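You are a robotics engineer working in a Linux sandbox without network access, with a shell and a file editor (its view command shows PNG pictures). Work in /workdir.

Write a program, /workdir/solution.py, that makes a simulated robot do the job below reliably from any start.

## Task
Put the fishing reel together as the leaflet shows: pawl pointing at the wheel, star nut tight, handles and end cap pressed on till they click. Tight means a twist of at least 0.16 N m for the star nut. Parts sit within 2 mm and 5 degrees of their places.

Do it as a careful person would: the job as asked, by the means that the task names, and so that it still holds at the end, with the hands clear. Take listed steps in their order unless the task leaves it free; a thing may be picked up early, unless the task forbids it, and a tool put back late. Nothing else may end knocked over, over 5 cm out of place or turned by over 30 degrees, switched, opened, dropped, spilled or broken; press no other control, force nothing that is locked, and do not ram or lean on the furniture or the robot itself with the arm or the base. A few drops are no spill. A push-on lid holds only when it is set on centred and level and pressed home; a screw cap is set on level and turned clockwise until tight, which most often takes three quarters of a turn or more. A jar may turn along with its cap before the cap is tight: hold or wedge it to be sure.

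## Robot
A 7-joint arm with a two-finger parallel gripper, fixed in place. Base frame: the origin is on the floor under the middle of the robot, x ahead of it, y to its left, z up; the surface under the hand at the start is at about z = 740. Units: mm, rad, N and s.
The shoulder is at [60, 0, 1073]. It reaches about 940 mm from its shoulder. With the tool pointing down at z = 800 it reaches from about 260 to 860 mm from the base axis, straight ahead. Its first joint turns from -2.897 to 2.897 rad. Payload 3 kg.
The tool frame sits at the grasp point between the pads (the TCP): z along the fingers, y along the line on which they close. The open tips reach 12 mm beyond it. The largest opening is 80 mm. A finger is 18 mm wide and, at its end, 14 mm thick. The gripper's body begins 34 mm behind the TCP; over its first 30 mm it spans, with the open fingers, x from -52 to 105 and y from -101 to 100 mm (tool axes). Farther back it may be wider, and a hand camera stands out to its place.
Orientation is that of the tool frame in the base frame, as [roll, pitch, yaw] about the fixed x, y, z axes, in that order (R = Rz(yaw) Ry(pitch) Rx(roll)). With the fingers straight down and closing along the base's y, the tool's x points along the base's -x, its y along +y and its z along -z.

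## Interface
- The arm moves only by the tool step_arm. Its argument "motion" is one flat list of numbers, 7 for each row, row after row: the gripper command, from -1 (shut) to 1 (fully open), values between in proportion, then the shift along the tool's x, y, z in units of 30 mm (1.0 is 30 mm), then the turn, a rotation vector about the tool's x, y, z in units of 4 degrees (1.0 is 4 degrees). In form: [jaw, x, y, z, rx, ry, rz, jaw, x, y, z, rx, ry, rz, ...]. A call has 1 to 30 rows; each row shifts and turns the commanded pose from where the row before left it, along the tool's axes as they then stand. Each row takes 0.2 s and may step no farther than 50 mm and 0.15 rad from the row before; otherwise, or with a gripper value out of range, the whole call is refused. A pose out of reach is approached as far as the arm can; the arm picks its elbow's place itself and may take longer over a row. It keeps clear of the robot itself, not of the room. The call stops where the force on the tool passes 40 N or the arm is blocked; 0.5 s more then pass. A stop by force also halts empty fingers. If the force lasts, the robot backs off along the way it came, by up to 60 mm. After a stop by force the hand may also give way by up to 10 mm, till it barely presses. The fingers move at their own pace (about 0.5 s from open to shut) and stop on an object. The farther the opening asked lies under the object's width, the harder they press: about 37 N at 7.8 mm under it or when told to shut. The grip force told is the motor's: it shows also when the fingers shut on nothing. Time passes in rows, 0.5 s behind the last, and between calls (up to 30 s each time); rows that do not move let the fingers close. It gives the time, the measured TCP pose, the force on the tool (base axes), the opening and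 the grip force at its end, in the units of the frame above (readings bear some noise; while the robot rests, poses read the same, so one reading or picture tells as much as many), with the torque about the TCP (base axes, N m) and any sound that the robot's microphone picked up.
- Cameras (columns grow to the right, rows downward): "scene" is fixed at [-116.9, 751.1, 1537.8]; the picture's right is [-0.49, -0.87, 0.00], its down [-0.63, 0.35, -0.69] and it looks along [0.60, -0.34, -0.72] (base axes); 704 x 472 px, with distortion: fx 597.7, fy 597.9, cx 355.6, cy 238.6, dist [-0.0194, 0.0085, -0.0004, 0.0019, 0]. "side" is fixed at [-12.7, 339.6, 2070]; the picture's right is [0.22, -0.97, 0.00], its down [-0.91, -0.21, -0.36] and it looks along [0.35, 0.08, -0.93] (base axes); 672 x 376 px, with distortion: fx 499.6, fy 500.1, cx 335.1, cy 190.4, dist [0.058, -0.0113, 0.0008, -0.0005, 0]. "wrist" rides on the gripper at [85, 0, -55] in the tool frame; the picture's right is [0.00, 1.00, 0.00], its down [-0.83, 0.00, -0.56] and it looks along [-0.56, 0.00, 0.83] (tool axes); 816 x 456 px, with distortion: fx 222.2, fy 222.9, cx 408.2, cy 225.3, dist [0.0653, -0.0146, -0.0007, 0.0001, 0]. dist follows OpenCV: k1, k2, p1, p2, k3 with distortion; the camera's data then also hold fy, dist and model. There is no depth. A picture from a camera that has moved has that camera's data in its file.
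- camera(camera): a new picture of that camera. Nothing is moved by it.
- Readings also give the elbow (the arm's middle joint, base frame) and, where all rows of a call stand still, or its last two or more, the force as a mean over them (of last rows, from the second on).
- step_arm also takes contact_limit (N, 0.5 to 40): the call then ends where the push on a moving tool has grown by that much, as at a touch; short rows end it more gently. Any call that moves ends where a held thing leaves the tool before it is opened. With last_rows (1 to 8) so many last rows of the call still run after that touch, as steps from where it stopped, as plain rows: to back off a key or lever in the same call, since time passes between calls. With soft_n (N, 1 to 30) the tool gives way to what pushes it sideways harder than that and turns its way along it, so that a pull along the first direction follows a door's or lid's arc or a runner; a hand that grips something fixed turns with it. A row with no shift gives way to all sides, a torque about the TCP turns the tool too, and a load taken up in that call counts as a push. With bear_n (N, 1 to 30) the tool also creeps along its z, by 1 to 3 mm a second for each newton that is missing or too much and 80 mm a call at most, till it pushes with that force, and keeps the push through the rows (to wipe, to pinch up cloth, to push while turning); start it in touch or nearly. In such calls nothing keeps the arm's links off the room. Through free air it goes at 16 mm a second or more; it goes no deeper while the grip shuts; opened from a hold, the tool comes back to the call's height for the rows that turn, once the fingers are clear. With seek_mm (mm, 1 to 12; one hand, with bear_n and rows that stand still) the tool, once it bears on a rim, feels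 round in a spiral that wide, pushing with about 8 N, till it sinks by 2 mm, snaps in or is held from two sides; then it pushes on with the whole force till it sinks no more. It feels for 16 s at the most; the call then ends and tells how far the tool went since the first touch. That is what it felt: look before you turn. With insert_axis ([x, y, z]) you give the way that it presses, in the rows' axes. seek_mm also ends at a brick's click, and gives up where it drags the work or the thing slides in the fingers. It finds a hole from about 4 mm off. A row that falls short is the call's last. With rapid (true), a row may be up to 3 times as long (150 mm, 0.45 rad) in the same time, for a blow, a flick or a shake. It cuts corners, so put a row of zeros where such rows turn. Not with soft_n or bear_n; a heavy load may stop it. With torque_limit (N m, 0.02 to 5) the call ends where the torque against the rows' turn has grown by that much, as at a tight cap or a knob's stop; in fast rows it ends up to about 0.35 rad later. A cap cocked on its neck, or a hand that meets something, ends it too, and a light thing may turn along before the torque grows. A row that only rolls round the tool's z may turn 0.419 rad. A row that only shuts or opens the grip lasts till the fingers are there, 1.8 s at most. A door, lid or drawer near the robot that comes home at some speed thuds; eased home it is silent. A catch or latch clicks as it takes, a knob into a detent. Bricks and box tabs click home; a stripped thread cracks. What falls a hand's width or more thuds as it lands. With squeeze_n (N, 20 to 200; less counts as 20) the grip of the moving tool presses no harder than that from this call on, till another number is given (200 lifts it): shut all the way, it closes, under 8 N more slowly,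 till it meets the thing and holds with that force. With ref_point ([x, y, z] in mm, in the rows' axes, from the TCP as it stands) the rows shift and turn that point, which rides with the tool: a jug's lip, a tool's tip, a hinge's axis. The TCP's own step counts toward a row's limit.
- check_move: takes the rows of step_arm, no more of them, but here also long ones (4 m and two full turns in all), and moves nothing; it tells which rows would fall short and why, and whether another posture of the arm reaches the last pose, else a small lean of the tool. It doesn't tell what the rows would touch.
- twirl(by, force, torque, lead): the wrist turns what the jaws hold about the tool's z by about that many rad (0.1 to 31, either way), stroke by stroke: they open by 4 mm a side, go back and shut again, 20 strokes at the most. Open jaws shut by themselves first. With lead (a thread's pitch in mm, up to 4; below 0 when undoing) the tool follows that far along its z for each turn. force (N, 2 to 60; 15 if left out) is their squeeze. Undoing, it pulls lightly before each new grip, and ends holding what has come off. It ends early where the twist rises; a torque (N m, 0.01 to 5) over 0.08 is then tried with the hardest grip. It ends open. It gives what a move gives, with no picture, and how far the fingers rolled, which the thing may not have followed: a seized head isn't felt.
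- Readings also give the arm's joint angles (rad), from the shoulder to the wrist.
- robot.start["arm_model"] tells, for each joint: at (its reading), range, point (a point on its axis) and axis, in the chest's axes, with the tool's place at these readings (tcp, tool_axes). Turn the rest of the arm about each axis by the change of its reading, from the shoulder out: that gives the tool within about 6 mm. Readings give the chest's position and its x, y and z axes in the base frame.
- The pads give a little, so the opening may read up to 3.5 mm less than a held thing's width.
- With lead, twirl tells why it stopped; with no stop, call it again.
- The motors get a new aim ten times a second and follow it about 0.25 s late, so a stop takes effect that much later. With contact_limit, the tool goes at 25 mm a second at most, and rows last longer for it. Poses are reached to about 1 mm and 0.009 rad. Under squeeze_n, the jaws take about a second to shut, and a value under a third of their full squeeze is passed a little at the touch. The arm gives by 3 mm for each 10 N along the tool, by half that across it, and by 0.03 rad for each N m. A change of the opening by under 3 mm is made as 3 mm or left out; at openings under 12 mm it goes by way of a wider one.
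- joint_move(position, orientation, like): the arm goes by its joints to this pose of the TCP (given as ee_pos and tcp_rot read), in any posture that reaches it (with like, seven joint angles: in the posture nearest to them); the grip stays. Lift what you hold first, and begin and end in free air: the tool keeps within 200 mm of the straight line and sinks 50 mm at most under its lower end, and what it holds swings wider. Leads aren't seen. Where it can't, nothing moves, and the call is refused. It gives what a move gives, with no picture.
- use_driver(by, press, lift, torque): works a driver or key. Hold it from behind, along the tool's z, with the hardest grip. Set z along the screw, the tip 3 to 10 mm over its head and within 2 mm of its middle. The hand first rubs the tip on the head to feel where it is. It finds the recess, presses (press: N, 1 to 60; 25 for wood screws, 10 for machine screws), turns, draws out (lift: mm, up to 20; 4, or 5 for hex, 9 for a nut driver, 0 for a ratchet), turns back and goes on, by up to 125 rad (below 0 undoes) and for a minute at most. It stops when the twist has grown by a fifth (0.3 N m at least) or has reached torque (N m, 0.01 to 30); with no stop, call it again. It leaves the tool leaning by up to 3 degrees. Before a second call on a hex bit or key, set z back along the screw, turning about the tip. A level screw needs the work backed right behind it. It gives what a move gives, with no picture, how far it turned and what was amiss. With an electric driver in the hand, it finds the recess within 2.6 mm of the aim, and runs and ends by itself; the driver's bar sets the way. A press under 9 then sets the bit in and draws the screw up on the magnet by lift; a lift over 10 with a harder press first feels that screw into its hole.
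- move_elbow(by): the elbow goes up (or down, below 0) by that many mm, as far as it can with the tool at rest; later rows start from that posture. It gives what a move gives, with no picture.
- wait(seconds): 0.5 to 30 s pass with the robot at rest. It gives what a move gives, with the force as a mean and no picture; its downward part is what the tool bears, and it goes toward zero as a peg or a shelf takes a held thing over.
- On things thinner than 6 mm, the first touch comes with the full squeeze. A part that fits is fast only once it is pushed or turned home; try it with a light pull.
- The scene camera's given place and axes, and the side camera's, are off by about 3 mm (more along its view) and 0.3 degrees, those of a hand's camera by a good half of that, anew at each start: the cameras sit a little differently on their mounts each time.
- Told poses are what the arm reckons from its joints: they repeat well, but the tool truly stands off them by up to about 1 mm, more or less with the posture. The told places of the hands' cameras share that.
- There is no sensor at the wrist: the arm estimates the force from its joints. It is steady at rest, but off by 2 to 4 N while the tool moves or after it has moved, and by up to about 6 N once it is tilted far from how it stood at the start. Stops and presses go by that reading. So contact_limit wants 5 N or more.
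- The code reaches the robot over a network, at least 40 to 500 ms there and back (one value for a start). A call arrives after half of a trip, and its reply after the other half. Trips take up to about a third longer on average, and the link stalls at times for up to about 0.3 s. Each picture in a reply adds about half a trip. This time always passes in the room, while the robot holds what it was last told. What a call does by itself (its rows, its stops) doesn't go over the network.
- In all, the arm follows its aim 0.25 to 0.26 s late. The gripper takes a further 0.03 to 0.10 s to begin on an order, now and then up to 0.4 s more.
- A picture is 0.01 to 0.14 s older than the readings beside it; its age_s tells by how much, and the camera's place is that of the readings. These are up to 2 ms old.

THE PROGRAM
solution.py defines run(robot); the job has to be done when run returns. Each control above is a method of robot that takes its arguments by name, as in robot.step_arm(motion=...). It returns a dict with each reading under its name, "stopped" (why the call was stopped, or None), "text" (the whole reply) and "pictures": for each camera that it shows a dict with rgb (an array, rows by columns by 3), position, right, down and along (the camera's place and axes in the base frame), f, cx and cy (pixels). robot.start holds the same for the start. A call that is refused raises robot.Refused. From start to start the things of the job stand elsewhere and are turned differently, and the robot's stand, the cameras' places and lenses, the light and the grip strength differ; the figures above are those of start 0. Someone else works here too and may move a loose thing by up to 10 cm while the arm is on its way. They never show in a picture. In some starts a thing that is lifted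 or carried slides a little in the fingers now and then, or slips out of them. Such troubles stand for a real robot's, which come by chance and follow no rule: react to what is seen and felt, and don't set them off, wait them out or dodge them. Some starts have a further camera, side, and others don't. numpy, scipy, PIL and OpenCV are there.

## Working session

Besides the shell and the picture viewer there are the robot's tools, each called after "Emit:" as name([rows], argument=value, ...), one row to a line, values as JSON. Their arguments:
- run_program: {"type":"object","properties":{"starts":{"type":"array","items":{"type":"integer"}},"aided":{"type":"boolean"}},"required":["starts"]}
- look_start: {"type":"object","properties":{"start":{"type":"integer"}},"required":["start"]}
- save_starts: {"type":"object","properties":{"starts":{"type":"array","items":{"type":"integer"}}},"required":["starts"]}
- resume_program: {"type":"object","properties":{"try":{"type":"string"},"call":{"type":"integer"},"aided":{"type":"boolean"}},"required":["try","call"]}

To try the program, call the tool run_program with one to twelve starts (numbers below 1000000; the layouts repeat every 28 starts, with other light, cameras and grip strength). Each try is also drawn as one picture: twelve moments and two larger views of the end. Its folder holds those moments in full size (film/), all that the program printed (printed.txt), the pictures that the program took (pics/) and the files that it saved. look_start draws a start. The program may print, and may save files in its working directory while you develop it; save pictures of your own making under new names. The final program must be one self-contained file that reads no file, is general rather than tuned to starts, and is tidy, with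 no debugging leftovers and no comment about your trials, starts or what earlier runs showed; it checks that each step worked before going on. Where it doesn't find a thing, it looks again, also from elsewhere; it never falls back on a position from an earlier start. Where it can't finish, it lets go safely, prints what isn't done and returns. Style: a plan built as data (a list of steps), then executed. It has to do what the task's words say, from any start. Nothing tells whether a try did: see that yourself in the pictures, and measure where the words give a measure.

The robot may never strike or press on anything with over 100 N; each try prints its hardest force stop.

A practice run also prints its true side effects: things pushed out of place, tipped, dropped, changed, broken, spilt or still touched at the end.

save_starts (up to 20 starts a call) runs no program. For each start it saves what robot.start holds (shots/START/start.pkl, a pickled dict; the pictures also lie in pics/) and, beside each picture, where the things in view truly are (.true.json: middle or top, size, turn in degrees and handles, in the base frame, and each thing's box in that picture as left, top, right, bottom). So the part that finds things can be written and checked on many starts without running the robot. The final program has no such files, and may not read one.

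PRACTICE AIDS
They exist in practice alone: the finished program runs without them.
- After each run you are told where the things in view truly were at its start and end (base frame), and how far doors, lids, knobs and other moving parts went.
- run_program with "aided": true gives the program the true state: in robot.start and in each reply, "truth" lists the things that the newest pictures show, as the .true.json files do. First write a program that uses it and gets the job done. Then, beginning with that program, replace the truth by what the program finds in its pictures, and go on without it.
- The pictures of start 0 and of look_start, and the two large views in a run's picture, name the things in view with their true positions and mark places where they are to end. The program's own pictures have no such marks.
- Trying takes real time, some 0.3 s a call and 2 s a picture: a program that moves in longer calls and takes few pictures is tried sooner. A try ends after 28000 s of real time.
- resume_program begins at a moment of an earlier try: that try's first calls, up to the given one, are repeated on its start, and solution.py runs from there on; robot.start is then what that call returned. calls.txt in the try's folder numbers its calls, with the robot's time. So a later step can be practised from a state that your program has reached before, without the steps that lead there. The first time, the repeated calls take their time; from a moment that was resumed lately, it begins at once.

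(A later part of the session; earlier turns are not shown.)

```bash
cd /workdir && ls src dev && wc -l src/* && cat src/a_head.py src/b_models.py
```

```text
dev:
build.sh
debug.py
e1.py
e10.py
e11.py
e12.py
e2.py
e3.py
e4.py
e5.py
e6.py
e7.py
e8.py
e9.py
ed.py
fix.pkl
layouts.pkl
lg.sh
lib.py
mini.py
pr.sh
resume.py
sheet.py
survey.py
t1.py
t10.py
t11.py
t12.py
t13.py
t14.py
t15.py
t16.py
t17.py
t18.py
t19.py
t2.py
t20.py
t21.py
t22.py
t23.py
t24.py
t25.py
t26.py
t27.py
t28.py
t29.py
t3.py
t30.py
t4.py
t5.py
t6.py
t7.py
t8.py
t9.py
util.py
x1.py
x2.py
x3.py

src:
a_head.py
b_models.py
c_vision.py
d_arm.py
e_bench.py
f_moves.py
g_job.py
  194 src/a_head.py
  217 src/b_models.py
  218 src/c_vision.py
  145 src/d_arm.py
  254 src/e_bench.py
  189 src/f_moves.py
  421 src/g_job.py
 1638 total
"""Puts the fishing reel together as its leaflet shows.

Every thing has a small solid model. The models serve to find and measure the things in the
pictures of the hand's camera, and to keep the hand clear of them. Lengths are in mm, angles in
degrees. A thing's pose is a 4 x 4 matrix; a pose of the tool is [x, y, z, yaw, tilt].
"""
import functools
import itertools
from dataclasses import dataclass

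import cv2
import numpy as np
from scipy.ndimage import maximum_filter
from scipy.spatial import ConvexHull
from scipy.spatial.transform import Rotation

UP = np.array([0.0, 0.0, 1.0])


class Setback(Exception):
    """An attempt went wrong; the step can be tried again."""


class Slip(Setback):
    def __init__(self, kind, place):
        super().__init__(f'the {kind.name} slipped out of the fingers')
        self.kind, self.place = kind, place


# ---------------------------------------------------------------- geometry

def frame(place=(0, 0, 0), yaw=0.0, pitch=0.0):
    pose = np.eye(4)
    pose[:3, :3] = Rotation.from_euler('ZY', [yaw, pitch], degrees=True).as_matrix()
    pose[:3, 3] = place
    return pose


def tool_frame(pose):
    """Fingers down and the camera on the -x side at yaw 0; a tilt above 0 lowers the camera."""
    return frame(pose[:3], pose[3], -pose[4]) @ np.diag([-1.0, 1.0, -1.0, 1.0])


def apply(pose, points):
    return np.asarray(points, float) @ pose[:3, :3].T + pose[:3, 3]


def heading(vector):
    return np.degrees(np.arctan2(vector[1], vector[0]))


def towards_yaw(yaw):
    return np.array([np.cos(np.radians(yaw)), np.sin(np.radians(yaw)), 0.0])


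def lean_of(pose):
    return np.degrees(np.arccos(np.clip(pose[2, 2], -1, 1)))


def wrap(angle, period=360.0):
    return (angle + period / 2) % period - period / 2


def unit(vectors):
    return vectors / (np.linalg.norm(vectors, axis=-1, keepdims=True) + 1e-9)


def circle(radius, count=20, at=(0, 0)):
    turn = np.arange(count) * 2 * np.pi / count
    return np.c_[np.cos(turn), np.sin(turn)] * radius + at


def rectangle(x0, x1, y0, y1):
    return np.array([[x0, y0], [x1, y0], [x1, y1], [x0, y1]], float)


def level(outline, z):
    return np.c_[outline, np.full(len(outline), float(z))]


def lattice(x0, x1, y0, y1, step):
    xs, ys = (np.linspace(a, b, int(round((b - a) / step)) + 1) for a, b in ((x0, x1), (y0, y1)))
    return np.stack(np.meshgrid(xs, ys, indexing='ij'), -1)


class Shape:
    """Convex solids, the edges that show in a picture, and points of known colour."""

    def __init__(self, spacing=1.2):
        self.spacing = spacing
        self.solids, self.drums, self.paints = [], [], []
        self.points, self.tangents, self.skin = np.zeros((3, 0, 3))

    def line(self, start, end):
        start, end = np.asarray(start, float), np.asarray(end, float)
        count = max(1, int(round(np.linalg.norm(end - start) / self.spacing)))
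        points = start + np.outer((np.arange(count) + 0.5) / count, end - start)
        self.points = np.r_[self.points, points]
        self.tangents = np.r_[self.tangents, np.tile(unit(end - start), (count, 1))]
        return self

    def loop(self, corners):
        for start, end in zip(corners, np.roll(corners, -1, 0)):
            self.line(start, end)
        return self

    def rings(self, z, *radii, at=(0, 0)):
        for radius in radii:
            spokes = level(circle(1, max(10, int(2 * np.pi * radius / self.spacing))), 0)
            self.points = np.r_[self.points, spokes * radius + [*at, z]]
            self.tangents = np.r_[self.tangents, np.cross(UP, spokes)]
        return self

    def solid(self, corners):
        corners = np.asarray(corners, float)
        planes = np.unique(ConvexHull(corners).equations.round(4), axis=0)
        middle = corners.mean(0)
        self.solids.append((planes, middle, np.linalg.norm(corners - middle, axis=1).max()))
        low, high = corners.min(0), corners.max(0)
        grid = np.stack(np.meshgrid(*(np.linspace(a, b, int((b - a) / 10) + 2) for a, b in zip(low, high))), -1)
        grid = grid.reshape(-1, 3)
        depth = (grid @ planes[:, :3].T + planes[:, 3]).max(1)
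        self.skin = np.r_[self.skin, corners, grid[(depth < 0.1) & (depth > -7)]]
        return self

    def block(self, outline, bottom, top):
        return self.solid(np.r_[level(outline, bottom), level(outline, top)])

    def drum(self, radius, bottom, top, at=(0, 0), top_radius=None, outlined=True):
        count, top_radius = 32 if radius > 40 else 16, top_radius or radius
        if outlined:
            self.drums.append((np.array([*at, bottom], float), radius, (top_radius - radius) / (top - bottom), top - bottom))
        return self.solid(np.r_[level(circle(radius, count, at), bottom), level(circle(top_radius, count, at), top)])

    def paint(self, colour, inside, outside=()):
        """The colour shows at the points inside, and not at those outside."""
        self.paints.append((colour, np.asarray(inside, float), np.asarray(outside, float).reshape(-1, 2)))
        return self

    def edges(self, pose, eye):
        """Edge points and their directions in the room, with the outlines of the drums seen from eye."""
        points, tangents = [self.points], [self.tangents]
        local_eye = apply(np.linalg.inv(pose), eye)
        for foot, radius, flare, height in self.drums:
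            towards = (local_eye - foot) * [1, 1, 0]
            cosine = (radius + flare * (local_eye - foot)[2]) / (np.linalg.norm(towards) + 1e-9)
            if abs(cosine) < 0.9:
                heights = np.arange(self.spacing / 2, height, self.spacing)
                for side in (-1, 1):
                    spoke = cosine * unit(towards) + side * np.sqrt(1 - cosine ** 2) * np.cross(UP, unit(towards))
                    points.append(foot + radius * spoke + np.outer(heights, UP + flare * spoke))
                    tangents.append(np.tile(unit(UP + flare * spoke), (len(heights), 1)))
        return apply(pose, np.concatenate(points)), np.concatenate(tangents) @ pose[:3, :3].T

    def entry(self, pose, eye, points, shrink=0.4):
        """How far along each ray from eye (0) to a point (1) the shape begins; infinite where it is missed."""
        inverse = np.linalg.inv(pose)
        rays = (points - eye) @ inverse[:3, :3].T
        eye = apply(inverse, eye) + 0 * rays
        directions = unit(rays)
        first = np.full(len(rays), np.inf)
        for planes, middle, radius in self.solids:
            near = np.linalg.norm(np.cross(middle - eye, directions), axis=1) < radius
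            rate = rays[near] @ planes[:, :3].T
            rate[np.abs(rate) < 1e-9] = 1e-9
            meet = -(eye[near] @ planes[:, :3].T + planes[:, 3] + shrink) / rate
            enter = np.where(rate < 0, meet, -np.inf).max(1, initial=0.0)
            leave = np.where(rate > 0, meet, np.inf).min(1, initial=np.inf)
            first[near] = np.minimum(first[near], np.where(enter < leave, enter, np.inf))
        return first

    def gap(self, pose, points, most=40.0):
        """The distance from the shape to the nearest of the points, a little short at its corners."""
        local = apply(np.linalg.inv(pose), points)
        for planes, middle, radius in self.solids:
            near = local[((local - middle) ** 2).sum(1) < (radius + max(most, 0)) ** 2]
            if len(near):
                most = min(most, (near @ planes[:, :3].T + planes[:, 3]).max(1).min())
        return most


@dataclass(eq=False)
class Thing:
    shape: Shape
    pose: np.ndarray

    @property
    def place(self):
        return self.pose[:3, 3]

    @property
    def yaw(self):
        return heading(self.pose[:3, 0])


# ---------------------------------------------------------------- models

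# Colours as (mean, spread) of [log red/green, log blue/green, log green], less the table's.
# Narrow faces have two means: from afar and from close by.
BRASS = (0.64, -0.86, 0.15), (0.16, 0.28, 0.65)
BLACK = (0.35, 0.00, -0.45), (0.12, 0.10, 0.40)
RED = (1.30, -0.12, -0.30), (0.30, 0.14, 0.50)
STEEL = (0.40, -0.04, 0.35), (0.11, 0.13, 0.60)
CREAM = (0.42, -0.11, 0.63), (0.11, 0.13, 0.42)
LEATHER = [(0.68, -0.60, 0.35), (0.77, -0.70, 0.27)], (0.10, 0.14, 0.40)
SEAL = [(0.85, -0.06, 0.05), (1.20, -0.20, -0.28)], (0.25, 0.12, 0.50)
VARNISH = (0.88, -0.42, -0.26), (0.20, 0.20, 0.40)
WOOD = (0.66, -0.44, 0.00), (0.12, 0.14, 0.55)
BLUE = (0.14, 0.18, -0.12), (0.14, 0.07, 0.50)
TABLE = (0.00, 0.00, 0.00), (0.16, 0.10, 0.60)
PAPER = (0.42, -0.16, 0.20), (0.12, 0.14, 0.60)

TABLE_TOP = 740.0
RIDGES, RIDGE_TOP = (-50, 0, 50), 15.0
SPINDLE_TOP = np.array([0.0, 0.0, 140.0])
PAWL_PIN = np.array([0.0, -41.7, 45.5])
HANDLE_PINS = {'left pin': np.array([54.2, 0.0, 46.5]), 'right pin': np.array([-54.2, 0.0, 46.5])}
CAMERA = np.array([85.0, 0.0, -55.0])


def disc_shape(radius, height, rings, colour, paint_radius, wall_shows=True):
    shape = Shape().drum(radius, 0, height, outlined=wall_shows).rings(height, radius, *rings)
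    if wall_shows:
        shape.rings(0, radius)
    return shape.paint(colour, level(circle(paint_radius), height), np.r_[circle(radius + 7), circle(1, 5)])


def wheel_shape():
    shape = Shape().drum(18.5, 0, 9.8, outlined=False).rings(0.3, 19.1).rings(9.8, 18.5, 6)
    return shape.paint(BRASS, level(circle(12), 10), np.r_[circle(26), circle(1, 5)])


def pawl_shape():
    turn = np.radians(np.linspace(69.5, 290.5, 14))
    outline = np.r_[7.15 * np.c_[np.cos(turn), np.sin(turn)], [[20.4, 0]]]
    shape = Shape().drum(7.15, 0, 11.6).block(outline, 0, 11.6)
    shape.loop(level(outline, 11.6)).loop(level(outline, 0)).rings(11.6, 3.45).rings(0, 3.45).line((20.4, 0, 0), (20.4, 0, 11.6))
    face = [(6, 0), (7, 2), (7, -2), (9, 0), (11, 0), (13, 0), (2, 5), (2, -5)]
    return shape.paint(RED, level(face, 11.6), circle(21, at=(5, 0)))


def nut_shape():
    shape, outline = Shape().drum(16.1, 0, 12.3, outlined=False).rings(12.3, 5.25), []
    lobe = [(15.4, -4.8), (22.4, -4), (23.9, -2), (23.9, 2), (22.4, 4), (15.4, 4.8), (13.9, 8)]
    for yaw in range(0, 360, 60):
        corners = apply(frame(yaw=yaw), level(lobe, 12.3))
        shape.block(corners[:6, :2], 0, 12.3)
        outline.extend(corners)
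    face = np.r_[circle(10.5, 12), circle(19, 6)]
    return shape.loop(np.array(outline)).paint(STEEL, level(face, 12.3), np.r_[circle(31), circle(1, 5)])


def pin_shape(shape, at):
    """Adds one of the spool's pins."""
    return shape.drum(2.8, 28.7, 46, at).rings(46, 2.1, at=at).rings(28.7, 2.8, at=at)


def spool_shape():
    shape = Shape(2.5).drum(70.3, 0, 28.7, outlined=False).drum(20.9, 28.7, 42.9, outlined=False)
    shape.rings(28.7, 70.3).rings(42.9, 20.9, 14.45)
    shape.spacing = 1.2
    for pin in HANDLE_PINS.values():
        pin_shape(shape, pin[:2])
    return shape.paint(VARNISH, level(np.r_[circle(40), circle(63)], 28.7), circle(90))


def knob_shape(shape, at, foot):
    """Adds a handle that stands upright."""
    for low, high, radius, top_radius in ((0, 19, 10.6, 10.6), (19, 27.3, 10.6, 11.9), (27.3, 31, 11.9, 8.2)):
        shape.drum(radius, foot + low, foot + high, at, top_radius)
    return shape.rings(foot, 10.4, 3.4, at=at).rings(foot + 27.3, 11.9, at=at).rings(foot + 31, 8.2, at=at)


def handle_shape():
    """The origin is at the mouth of the hole; z points to the head."""
    return knob_shape(Shape(), (0, 0), 0).paint(CREAM, [(0, y, z) for y in (-5, 0, 5) for z in (7, 13, 19, 25)], circle(27))


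@functools.lru_cache(maxsize=None)
def marks_shape(*covered):
    """What shows the spool's turn: its pins, and the handles on those that are covered."""
    shape = Shape()
    for post, pin in HANDLE_PINS.items():
        knob_shape(shape, pin[:2], 30) if post in covered else pin_shape(shape, pin[:2])
    return shape


def cap_shape():
    shape = Shape().drum(8.85, 0, 13.4).drum(8.85, 13.4, 18, top_radius=5)
    shape.rings(0, 8.85).rings(13.4, 8.85).rings(18, 5)
    return shape.paint(BRASS, level(np.r_[circle(4, 6), circle(1.5, 3)], 15), np.r_[circle(15), circle(20)])


def base_shape():
    """The origin is on the table under the spindle; x points to the foot at the back."""
    board = rectangle(-84.8, 100.1, -85.1, 85.1)
    shape = Shape(3).block(board, 0, 28).loop(level(board, 28)).drum(72, 28, 35, outlined=False).rings(35, 72)
    shape.rings(28, 72).block(rectangle(88, 93, -36, 36), 28, 46).block(rectangle(70, 90, -10, 10), 28, 35)
    shape.spacing = 1.2
    shape.drum(9, 35, 39.5, outlined=False).rings(39.5, 9).drum(4.75, 39.5, SPINDLE_TOP[2]).rings(SPINDLE_TOP[2], 4)
    shape.drum(2.5, 35, PAWL_PIN[2], PAWL_PIN[:2], outlined=False)
    for x in (-9.5, 9.5):
        guide = rectangle(x - 1.6, x + 1.6, -50.1, -33.2)
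        shape.block(guide, 35, 38.4).loop(level(guide, 38.4))
    wood = [(x, y) for x in (-76, -60, 60, 76, 92) for y in (-62, 62, -78, 78)] + [(-79, 0), (0, 79), (0, -79)]
    beside = [(x, y) for x in (-70, 0, 90) for y in (-110, 110)]
    return shape.paint(BLUE, level(circle(58), 35)).paint(WOOD, level(wood, 28), beside)


def rack_shape():
    board = rectangle(-30, 30, -80, 80)
    shape = Shape(3).block(board, 0, 7.5).loop(level(board, 7.5))
    for y in RIDGES:
        shape.block(rectangle(-25, 25, y - 3.5, y + 3.5), 7.5, RIDGE_TOP)
    wood = [(x, y) for x in (-22, 0, 22) for y in (-73, -25, 25, 73)]
    beside = [(x, y) for x in (-42, 42) for y in (-60, -20, 20, 60)] + [(0, -90), (0, 90)]
    return shape.paint(WOOD, level(wood, 7.5), beside)


def leaflet_shape():
    """The origin is the middle of the lower edge; the sheet leans back along x."""
    sheet = np.array([[0, -210, 3], [0, 210, 3], [112, 210, 265], [112, -210, 265]], float)
    shape = Shape(6).solid(np.r_[sheet, sheet + [8, 0, 0]]).block(rectangle(0, 190, -210, 210), 0, 4).loop(sheet)
    across = np.linspace(-200, 200, 21)
    before = [(-12, y) for y in across] + [(8, y) for y in (-245, -235, -225, 225, 235, 245)]
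    return shape.paint(PAPER, [(x, y, 12) for x in (5, 12) for y in across], before)


@functools.lru_cache(maxsize=None)
def hand_shape(opening):
    """The gripper, its camera and the wrist, in the tool's axes."""
    shape = Shape()
    for side in (-1, 1):
        tip = [(x, y, z) for x in (-9, 9) for y in (0, 14) for z in (-6, 12)]
        shank = [(x, y, z) for x in (-10.5, 10.5) for y, z in ((8, -6), (15, -5), (26, -21), (26, -34), (11, -34))]
        for corners in (tip, shank):
            shape.solid((np.array(corners, float) + [0, opening / 2, 0]) * [1, side, 1])
    shape.solid(np.r_[level(rectangle(-22, 22, -101, 101), -34), level(rectangle(-32, 32, -102, 102), -62),
                      level(rectangle(-32, 32, -102, 102), -100)])
    return shape


def body_shape():
    """What rides on the hand outside the camera's view."""
    shape = Shape().block(rectangle(-54, -28, -45, 45), -90, -38).drum(62, -265, -100, outlined=False)
    camera = [(x, y, z) for y in (-45, 45) for x, z in ((95, -49), (106, -60), (90, -95), (70, -64))]
    return shape.solid(camera).block(rectangle(30, 90, -30, 30), -125, -75)


def pad_shape(opening):
    """The edges of the two dark pads, on which the hand's camera is calibrated."""
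    lines = np.array([[(8.8, 9.43, -4), (8.8, 9.43, 7.5)], [(-7, 8.42, -5.47), (7, 8.42, -5.47)],
                      [(8.8, 1, 9.5), (8.8, 8, 9.5)], [(8.8, 1.5, -5.47), (8.8, 7.5, -5.47)],
                      [(8.8, 14.39, -3.5), (8.8, 14.39, 7.5)]]) + [0, opening / 2, 0]
    shape = Shape(0.9)
    for start, end in np.r_[lines, lines * [1, -1, 1]]:
        shape.line(start, end)
    return shape


@dataclass(eq=False)
class Kind:
    """A sort of thing. period: the turn after which it looks the same, 0 if it is round.
    width: between the pads. hold: how high over its foot the grasp point belongs.
    tilts: the least, the best and the greatest tilt of the tool against its axis.
    can_lie: whether it can be taken from its side. flank: the bearing of the side on which it would lie.
    grip_period: the turn from one way of gripping it to the next."""
    name: str
    shape: Shape
    period: float = 0.0
    height: float = 0.0
    width: float = 0.0
    hold: float = 13.0
    tilts: tuple = (-25, 0, 28)
    can_lie: bool = False
    flank: float = 0.0
    grip_period: float = 15.0

    def yaws(self, step):
        return np.arange(0, self.period or 1, step)

    def middle(self, thing):
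        return apply(thing.pose, UP * self.height / 2)

    def stances(self, step, fallen=False):
        """The poses in which it rests on a level surface at the origin, in groups that look alike."""
        on_side = frame((-self.height / 2, 0, self.width / 2 - 0.4), pitch=87.5) @ frame(yaw=-self.flank)
        lying = [[frame(yaw=yaw + half) @ on_side for yaw in np.arange(0, 180, step)] for half in (0, 180)]
        return [[frame(yaw=yaw) for yaw in self.yaws(step)]] + (lying if self.can_lie or fallen else [])

    def leanings(self):
        """The poses in which it is propped on an edge, with its rim on a level surface."""
        return [frame(UP * self.width / 2 * np.sin(np.radians(lean)), way, lean) @ frame(yaw=yaw)
                for lean in range(10, 41, 5) for way in range(0, 360, 15) for yaw in self.yaws(15)]


BODY = body_shape()
BASE = Kind('reel base', base_shape(), 360)
RACK = Kind('rack', rack_shape(), 180)
LEAFLET = Kind('leaflet', leaflet_shape(), 360)
WHEEL = Kind('click wheel', wheel_shape(), 0, 10, 37)
PAWL = Kind('pawl', pawl_shape(), 360, 12, 14, 19.5, (24, 28, 30), flank=69.5, grip_period=360)
BEARING = Kind('bearing', disc_shape(13, 7.7, [10.7, 8.1, 5.5], SEAL, 9.4, False), 0, 8, 26, 14)
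SPOOL = Kind('spool', spool_shape(), 180, 43, 42, 46, (-12, 0, 24))
WASHER = Kind('washer', disc_shape(14.9, 3.2, [5.55], LEATHER, 10.5, False), 0, 4, 30, 10)
COLLAR = Kind('collar', disc_shape(16.8, 8.7, [5.7], BLACK, 11.5), 0, 9, 34)
NUT = Kind('star nut', nut_shape(), 60, 13, 44, flank=30, grip_period=60)
HANDLE = Kind('handle', handle_shape(), 0, 31, 22, 22.5, (-10, 55, 62), can_lie=True)
CAP = Kind('end cap', cap_shape(), 0, 18, 18, 14.5, (-25, 0, 62), can_lie=True)
PARTS = (SPOOL, WHEEL, PAWL, BEARING, WASHER, COLLAR, NUT, HANDLE, CAP)
```

```bash
cd /workdir && cat src/g_job.py
```

```text
# ---------------------------------------------------------------- the job

@dataclass(eq=False)
class Step:
    """Set a part on a post and finish it. seat: the height of its foot over the table when it is home.
    lead_in: how far down the post it goes without a firm push. facing: its yaw on the base, where that matters."""
    part: Kind
    post: str
    seat: float
    finish: str
    lead_in: float
    facing: float = None

    def __str__(self):
        return f'{self.part.name} on the {self.post}'


PLAN = [
    Step(WHEEL, 'spindle', 40, 'slide', lead_in=35),
    Step(PAWL, 'pawl pin', 35.5, 'point', lead_in=6, facing=90),
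    Step(BEARING, 'spindle', 50, 'push', lead_in=2.5),
    Step(SPOOL, 'spindle', 54, 'slide', lead_in=65, facing=90),
    Step(BEARING, 'spindle', 95, 'push', lead_in=2.5),
    Step(WASHER, 'spindle', 103, 'slide', lead_in=30),
    Step(COLLAR, 'spindle', 107, 'slide', lead_in=26),
    Step(NUT, 'spindle', 116, 'tighten', lead_in=10),
    Step(HANDLE, 'right pin', 84, 'crank', lead_in=10),
    Step(HANDLE, 'left pin', 84, 'crank', lead_in=10),
    Step(CAP, 'spindle', 131, 'click', lead_in=2.5),
]

# Rounds of outlooks over the table: (radius, bearing from the reel's, the tool's yaw from that bearing, tilt).
BEHIND = [(740, 15, -75, -15), (740, -15, 75, -15)]
OUTLOOKS = [
    [(470, -24, 0, -15), (470, 0, 0, -15), (470, 24, 0, -15)],
    [(620, 22, -60, -15), (600, 0, 0, -25), (620, -22, 60, -15)],
    [(380, -45, 0, -25), (360, 0, 0, -25), (380, 45, 0, -25)],
    BEHIND,
]
OUTLOOK_HEIGHT = 290.0
# Where a hole is sought, one try after the other, along the line of sight: the camera is least sure of that.
NUDGES = (0.0, 3.5, -3.5, 0.0)
ATTEMPTS = 6
NUT_TORQUE, NUT_PITCH = 0.3, 1.5


class Job:
    def __init__(self, robot):
        self.arm, self.bench = Arm(robot), Bench()
        self.eye, self.planner = Eye(self.arm, self.bench), Planner(self.arm, self.bench)
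        self.searches = 0

    def needed(self, pose, purpose):
        if pose is None:
            raise Setback(f'no pose for {purpose} is in reach')
        return pose

    # ---- finding things

    def outlook(self, bearing, radius, turn=0, yaw=0, tilt=-15):
        place = radius * towards_yaw(bearing + turn) + UP * (TABLE_TOP + OUTLOOK_HEIGHT)
        return np.r_[place, bearing + turn + yaw, tilt]

    def look_round(self, bearing, outlooks):
        """Pictures from the outlooks. Till the table is known, the hand swings round high over it."""
        arm, views = self.arm, []
        for outlook in outlooks:
            pose = self.outlook(bearing, *outlook)
            if self.bench.leaflet:
                arm.follow(self.planner.route(pose) or [arm.pose])
            else:
                swing = np.linspace(heading(arm.place), heading(pose), int(abs(heading(pose) - heading(arm.place)) / 50) + 2)
                arm.follow([*(self.outlook(via, 470) for via in swing[1:-1]), pose])
            views.append(self.eye.look())
        return views, 700 * towards_yaw(bearing)

    def find_base(self, bearing):
        for turn in (0, -35, 35, 70, -70):
            views, middle = self.look_round(bearing + turn, OUTLOOKS[0][1:2])
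            for score, base in Chart(views, middle, 700).find(BASE, 1):
                if score > LIKELY:
                    return base
        raise Setback('the reel base is not seen')

    def survey(self):
        """Finds the base, the rack and the leaflet, and sights the parts."""
        bench = self.bench
        self.arm.grip(80)
        self.eye.calibrate()
        bearing = heading(self.find_base(heading(self.arm.place)).place)
        for outlooks in OUTLOOKS[:3]:
            views, middle = self.look_round(bearing, outlooks)
            if self.eye.find_fixtures(views, middle):
                on_rack = [(LIKELY, kind, Thing(kind.shape, ridge)) for kind, ridge in zip((BEARING, WASHER, BEARING), bench.ridges())]
                return self.sight(PARTS, views + self.look_round(bearing, BEHIND)[0], middle, on_rack)
        raise Setback('the base, the rack or the leaflet is not seen')

    def sight(self, kinds, views, middle, hints=()):
        """Notes where parts of these kinds seem to lie; each sighting is checked from close by before it is used."""
        bench, chart = self.bench, self.eye.chart(views, middle, 600)
        sightings = [(score, kind, thing) for kind in kinds for score, thing in chart.find(kind, 4) if bench.is_free(kind, thing)]
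        for kind in kinds:
            bench.loose[kind] = []
        for score, kind, thing in sorted([*sightings, *hints], key=lambda sighting: -sighting[0]):
            missing = sum(step.part is kind and step not in bench.mounted for step in PLAN)
            taken = any(np.linalg.norm(kind.middle(thing) - other.middle(old)) < 14 for other in kinds for old in bench.loose[other])
            if not taken and len(bench.loose[kind]) < missing + (score > SURE):
                bench.loose[kind].append(thing)

    def next_guess(self, kind):
        """Where to look for a part next. Without a sighting, the table is looked over again, each time from elsewhere."""
        bench = self.bench
        while not bench.loose[kind]:
            self.searches += 1
            if self.searches > 3 * len(OUTLOOKS):
                raise Setback(f'no {kind.name} is seen')
            self.sight([kind], *self.look_round(heading(bench.base.place), OUTLOOKS[self.searches % len(OUTLOOKS)]))
            if kind in (BEARING, WASHER) and not bench.loose[kind]:
                bench.loose[kind].append(Thing(kind.shape, bench.ridges()[1]))
        return bench.loose[kind][0]

    # ---- taking and laying down

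    def fetch(self, kind):
        """Ends with a part of this kind held so that it can be mounted."""
        arm, bench, planner, measured = self.arm, self.bench, self.planner, None
        for _ in range(20):
            thing = self.next_guess(kind)
            arm.opening = kind.width + PLAY
            grasp = planner.grasp(kind, thing, True)
            mountable = grasp is not None
            grasp = grasp if mountable else planner.grasp(kind, thing, False)
            if thing is measured and grasp is None:
                self.drag(kind, thing)
            elif thing is measured and np.abs(arm.pose - lifted(grasp, HOVER)).max() < 9:
                self.take(kind, thing, grasp)
                if mountable:
                    return
                self.lay_down()
            else:
                outlook = planner.viewing(kind.middle(thing)) if grasp is None else lifted(grasp, HOVER)
                if outlook is not None:
                    planner.travel(outlook)
                bench.loose[kind].remove(thing)
                measured = self.eye.locate(kind, thing)
                if measured:
                    bench.note(kind, measured)
        raise Setback(f'no {kind.name} could be taken')

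    def drag(self, kind, thing):
        """With the fingertips on its top, pulls a part over that stands on its side, or draws a hemmed-in one into the open."""
        arm, planner = self.arm, self.planner
        arm.opening = 0.0
        toppling = planner.toppling(kind, thing) if lean_of(thing.pose) > 60 and not kind.can_lie else None
        pose, way = self.needed(toppling or planner.dragging(kind, thing), f'freeing the {kind.name}')
        planner.travel(lifted(pose, 8))
        arm.settle(lifted(pose, 6))
        arm.shift(-9 * UP, stride=1, contact_limit=LIGHT_TOUCH)
        arm.draw(way)
        arm.shift(UP * 30)
        self.bench.loose[kind][0] = Thing(kind.shape, frame(way) @ thing.pose)

    def take(self, kind, thing, grasp):
        arm = self.arm
        arm.follow([lifted(grasp, 22)], stride=20)
        if not arm.shift(grasp[:3] - arm.place, stride=5, contact_limit=10) and arm.place[2] > grasp[2] + 2.5:
            raise Setback(f'the fingers landed on something beside the {kind.name}')
        arm.settle(grasp, within=0.8)
        if not arm.grip(0) or abs(arm.width + 1 - kind.width) > 4:
            arm.grip(kind.width + PLAY)
            raise Setback(f'the fingers did not close on the {kind.name}')
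        pose = np.linalg.inv(arm.tool) @ thing.pose
        squared = Rotation.align_vectors([pose[:3, 2] * [1, 0, 1]], [pose[:3, 2]])[0].as_matrix()
        pose[:3, :3], pose[1, 3] = squared @ pose[:3, :3], 0
        arm.load = Thing(kind.shape, pose)
        self.bench.loose[kind].remove(thing)
        arm.shift(UP * 20, stride=10)

    def lay_down(self):
        arm, kind = self.arm, self.arm.kind
        pose = self.needed(self.planner.parking(), f'laying the {kind.name} down')
        self.planner.travel(lifted(pose, 22))
        arm.shift(-26 * UP, stride=2, contact_limit=LIGHT_TOUCH)
        self.bench.note(kind, arm.held)
        arm.grip(kind.width + PLAY)
        arm.shift(UP * 30)

    def make_room(self, step):
        """Shifts the parts that the step's part would shut in once it is mounted."""
        bench = self.bench
        seated = Thing(step.part.shape, frame(bench.seat(step), bench.base.yaw + step.facing))
        for kind in dict.fromkeys(later.part for later in PLAN[PLAN.index(step) + 1:]):
            for thing in [thing for thing in bench.loose[kind] if np.linalg.norm(thing.place - bench.base.place) < 200]:
                bench.mount(step, seated)
                shut_in = self.planner.grasp(kind, thing, True) is None and self.planner.grasp(kind, thing, False) is None
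                bench.unmount(step)
                if shut_in:
                    bench.loose[kind].sort(key=lambda other: other is not thing)
                    self.fetch(kind)
                    self.lay_down()

    # ---- mounting

    def line_up(self, step):
        """Holds the part upright over its post and measures both; gives the tool's yaw for setting it on."""
        arm, bench, planner = self.arm, self.bench, self.planner
        for _ in range(3):
            yaw = self.needed(planner.mounting(step), f'setting the {step}')[3]
            planner.travel(planner.holding_at(bench.post(step) + 22 * UP, yaw))
            view = self.eye.look()
            if not self.eye.measure_load(view) or lean_of(arm.held.pose) > 25:
                break
            self.eye.refit_reel(view, [arm.held])
            if lean_of(arm.held.pose) < 5:
                return yaw
        raise Setback('the part has swung round between the fingers')

    def set_on(self, step):
        """Lowers the held part onto its post and lets it go."""
        arm, bench, planner = self.arm, self.bench, self.planner
        for nudge in NUDGES:
            yaw = self.line_up(step)
            arm.settle(planner.holding_at(bench.post(step) + nudge * towards_yaw(yaw) + 5 * UP, yaw))
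            self.thread(step, planner.lowest(step, planner.holding_at(bench.seat(step) - 2 * UP, yaw))[2])
            if arm.snapped or self.is_threaded(step):
                bench.mount(step, arm.held)
                arm.grip(step.part.width + PLAY)
                arm.shift(UP * 35)
                return
            arm.shift(UP * (self.sunk(step) + 15), stride=5)
        raise Setback('the part does not go on')

    def thread(self, step, lowest):
        """Lets the held part down gently, to that height of the tool at most. Where it lands, the hole is felt for."""
        arm = self.arm
        arm.snapped = False
        if arm.shift(-11 * UP, stride=1, contact_limit=LIGHT_TOUCH):
            arm.shift((lowest - arm.place[2]) * UP, stride=2.5, contact_limit=LIGHT_TOUCH)
        if self.sunk(step) < step.lead_in:
            arm.seek()
        if 1.8 < self.sunk(step) < 6:
            arm.shift(-10 * UP, stride=1, contact_limit=2.5 * LIGHT_TOUCH)

    def is_threaded(self, step):
        """Whether the held part has gone down round its post, and not beside it."""
        if self.sunk(step) < min(step.lead_in, 10):
            return False
        seen = self.eye.measure_load(self.eye.look())
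        held = self.arm.held
        return seen and lean_of(held.pose) < 14 and np.linalg.norm((held.place - self.bench.post(step))[:2]) < 6

    def sunk(self, step):
        """How far down its post the held part is."""
        return self.bench.post(step)[2] - self.arm.held.place[2]

    def inspect(self, step):
        """How far the step's part is above its seat."""
        thing = self.eye.inspect(step, self.eye.look()) or self.look_at_post(step)
        if thing is None:
            raise Setback('the part is not on its post')
        return thing.place[2] - self.bench.seat(step)[2]

    def look_at(self, spot):
        self.arm.opening = 60.0
        self.planner.travel(self.needed(self.planner.viewing(spot + UP), 'looking at the reel'))
        return self.eye.look()

    def look_at_post(self, step):
        return self.eye.inspect(step, self.look_at(self.bench.post(step)))

    def press(self, step, height, firmly=True):
        """Pushes the part's top down to a height with the fingertips; firmly: on till it snaps or bears a firm push.
        Gives how far above that height they stopped."""
        arm, bench = self.arm, self.bench
        pose = self.needed(self.planner.pressing(step, height), f'pressing the {step}')
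        above = lifted(pose, max(bench.post(step)[2], bench.on_reel(step).place[2] + step.part.height) + 7 - height)
        self.planner.travel(above)
        arm.settle(above, within=0.6)
        rest = arm.force[2]
        arm.shift(pose[:3] - arm.place, stride=3, contact_limit=FIRM_PUSH - 7)
        for _ in range(30 if firmly else 0):
            enough = FIRM_PUSH if arm.place[2] > pose[2] + 0.5 else FIRM_PUSH - 6
            if arm.snapped or arm.force[2] - rest > enough or arm.place[2] < pose[2] - 3 or not arm.shift(-2 * UP):
                break
        short = arm.place[2] - pose[2]
        arm.shift((above[2] - arm.place[2] + 30) * UP)
        return short

    def slide(self, step):
        """Sees that the part has slid home by itself, and pushes it there if it has not."""
        if self.inspect(step) > 2.5:
            self.push(step)

    def push(self, step):
        """Pushes the part down to its seat and feels that it is there."""
        home = self.bench.seat(step)[2] + step.part.height
        under_palm = self.bench.post(step)[2] - PALM_ROOM - 12
        above_seat = self.inspect(step)
        self.arm.opening = ASTRIDE if step.post == 'spindle' else 0.0
        if step.post == 'spindle' and home < under_palm < home + above_seat - 15:
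            self.press(step, under_palm, firmly=False)
        if abs(self.press(step, home)) > 2.2:
            raise Setback('the part does not go down to its seat')

    def point(self, step):
        """Turns the part on its pin till it faces the right way."""
        arm, bench = self.arm, self.bench
        self.slide(step)
        for _ in range(6):
            facing, miss = bench.base.yaw + step.facing, -bench.turn_of(step, 360)
            if abs(miss) < 2.5:
                return
            yaw = arm.yaws_at(bench.seat(step), [facing - np.clip(miss, -20, 20)])[0]
            grasp = np.r_[bench.seat(step) + UP * step.part.hold, yaw, step.part.tilts[1]]
            arm.opening = step.part.width + 2 * PLAY
            self.planner.travel(lifted(grasp, 25))
            arm.settle(grasp)
            arm.grip(0)
            arm.follow([arm.pose + [0, 0, 0, np.clip(miss, -35, 35), 0]])
            arm.grip(step.part.width + PLAY)
            arm.shift(UP * 35)
            self.inspect(step)
        raise Setback('the part does not point the right way')

    def tighten(self, step):
        """Turns the nut down its thread till it bears the twist."""
        arm, bench = self.arm, self.bench
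        self.inspect(step)
        nut = bench.on_reel(step)
        yaw = bench.base.yaw + wrap(nut.yaw - bench.base.yaw, step.part.period)
        grasp = np.r_[bench.post(step)[:2], nut.place[2] + step.part.hold, yaw, 0]
        arm.opening = step.part.width + PLAY
        self.planner.travel(lifted(grasp, 25))
        arm.settle(grasp)
        tight = any('rose to the torque' in arm.twirl(by=4 * np.pi, force=15, torque=NUT_TORQUE, lead=NUT_PITCH) for _ in range(5))
        arm.shift(UP * 40)
        if not tight or self.inspect(step) > 2.5:
            raise Setback('the nut is not tight')

    def click(self, step):
        """Presses the part on till it is heard to click."""
        self.inspect(step)
        if not self.arm.snapped:
            self.arm.opening = 0.0
            self.press(step, self.bench.seat(step)[2] + step.part.height)
        if self.inspect(step) > 3 or not self.arm.snapped:
            raise Setback('the part has not clicked home')

    def crank(self, step):
        """Clicks a handle on, and by it turns the spool back where that has crept round."""
        arm, bench = self.arm, self.bench
        self.click(step)
        bench.seated(step)
        for _ in range(4):
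            self.eye.refit_reel(self.look_at(apply(bench.base.pose, SPINDLE_TOP)))
            turn = bench.turn_of(bench.spool_step, 180)
            if abs(turn) < 2.5:
                return
            arm.opening = step.part.width + PLAY
            spot = bench.seat(step) + UP * step.part.hold
            options = [(0, np.r_[spot, yaw, 0]) for yaw in arm.yaws_at(spot, range(0, 360, 15))]
            grasp = self.needed(self.planner.roomiest(options, arm.opening, bench.cloud(step), spot[2] - 12), 'turning the spool')
            self.planner.travel(lifted(grasp, 30))
            arm.settle(grasp)
            arm.grip(0)
            arm.follow([np.r_[apply(frame(bench.base.place, back), arm.place - bench.base.place), grasp[3:]]
                        for back in np.linspace(0, -turn, int(abs(turn) / 4) + 2)[1:]], stride=2)
            arm.grip(step.part.width + PLAY)
            arm.shift(UP * 45)
        raise Setback('the spool does not stay turned as the leaflet shows')

    # ---- carrying the plan out

    def perform(self, step):
        """Carries out one step. stray: a part that has left the hand, and the place near which it must be."""
        arm, bench, stray = self.arm, self.bench, None
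        self.searches = 0
        for _ in range(ATTEMPTS):
            try:
                if arm.load:
                    self.lay_down()
                if not (stray and self.look_at_post(step)):
                    if stray:
                        bench.dropped(*stray)
                    stray = None
                    if step.part is SPOOL:
                        self.make_room(step)
                    self.fetch(step.part)
                    self.set_on(step)
                    stray = step.part, bench.post(step)
                getattr(self, step.finish)(step)
                return bench.seated(step)
            except Setback as setback:
                print(f'{step}: {setback}')
                if isinstance(setback, Slip):
                    stray = setback.kind, setback.place
        raise Setback(f'gave up after {ATTEMPTS} attempts')

    def withdraw(self):
        """Lays down what is still held and takes the hand away."""
        if self.arm.load:
            self.lay_down()
        if self.bench.leaflet:
            self.planner.travel(self.outlook(heading(self.bench.base.place), 470))


def run(robot):
    job, steps = Job(robot), list(PLAN)
    try:
        job.survey()
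        while steps:
            job.perform(steps[0])
            steps.pop(0)
    except (Setback, robot.Refused) as trouble:
        print(f'Stopped: {trouble}')
    try:
        job.withdraw()
    except (Setback, robot.Refused) as trouble:
        print(f'The hand could not withdraw: {trouble}')
    print('Not done: ' + ', '.join(map(str, steps)) if steps else 'The reel is put together.')
```

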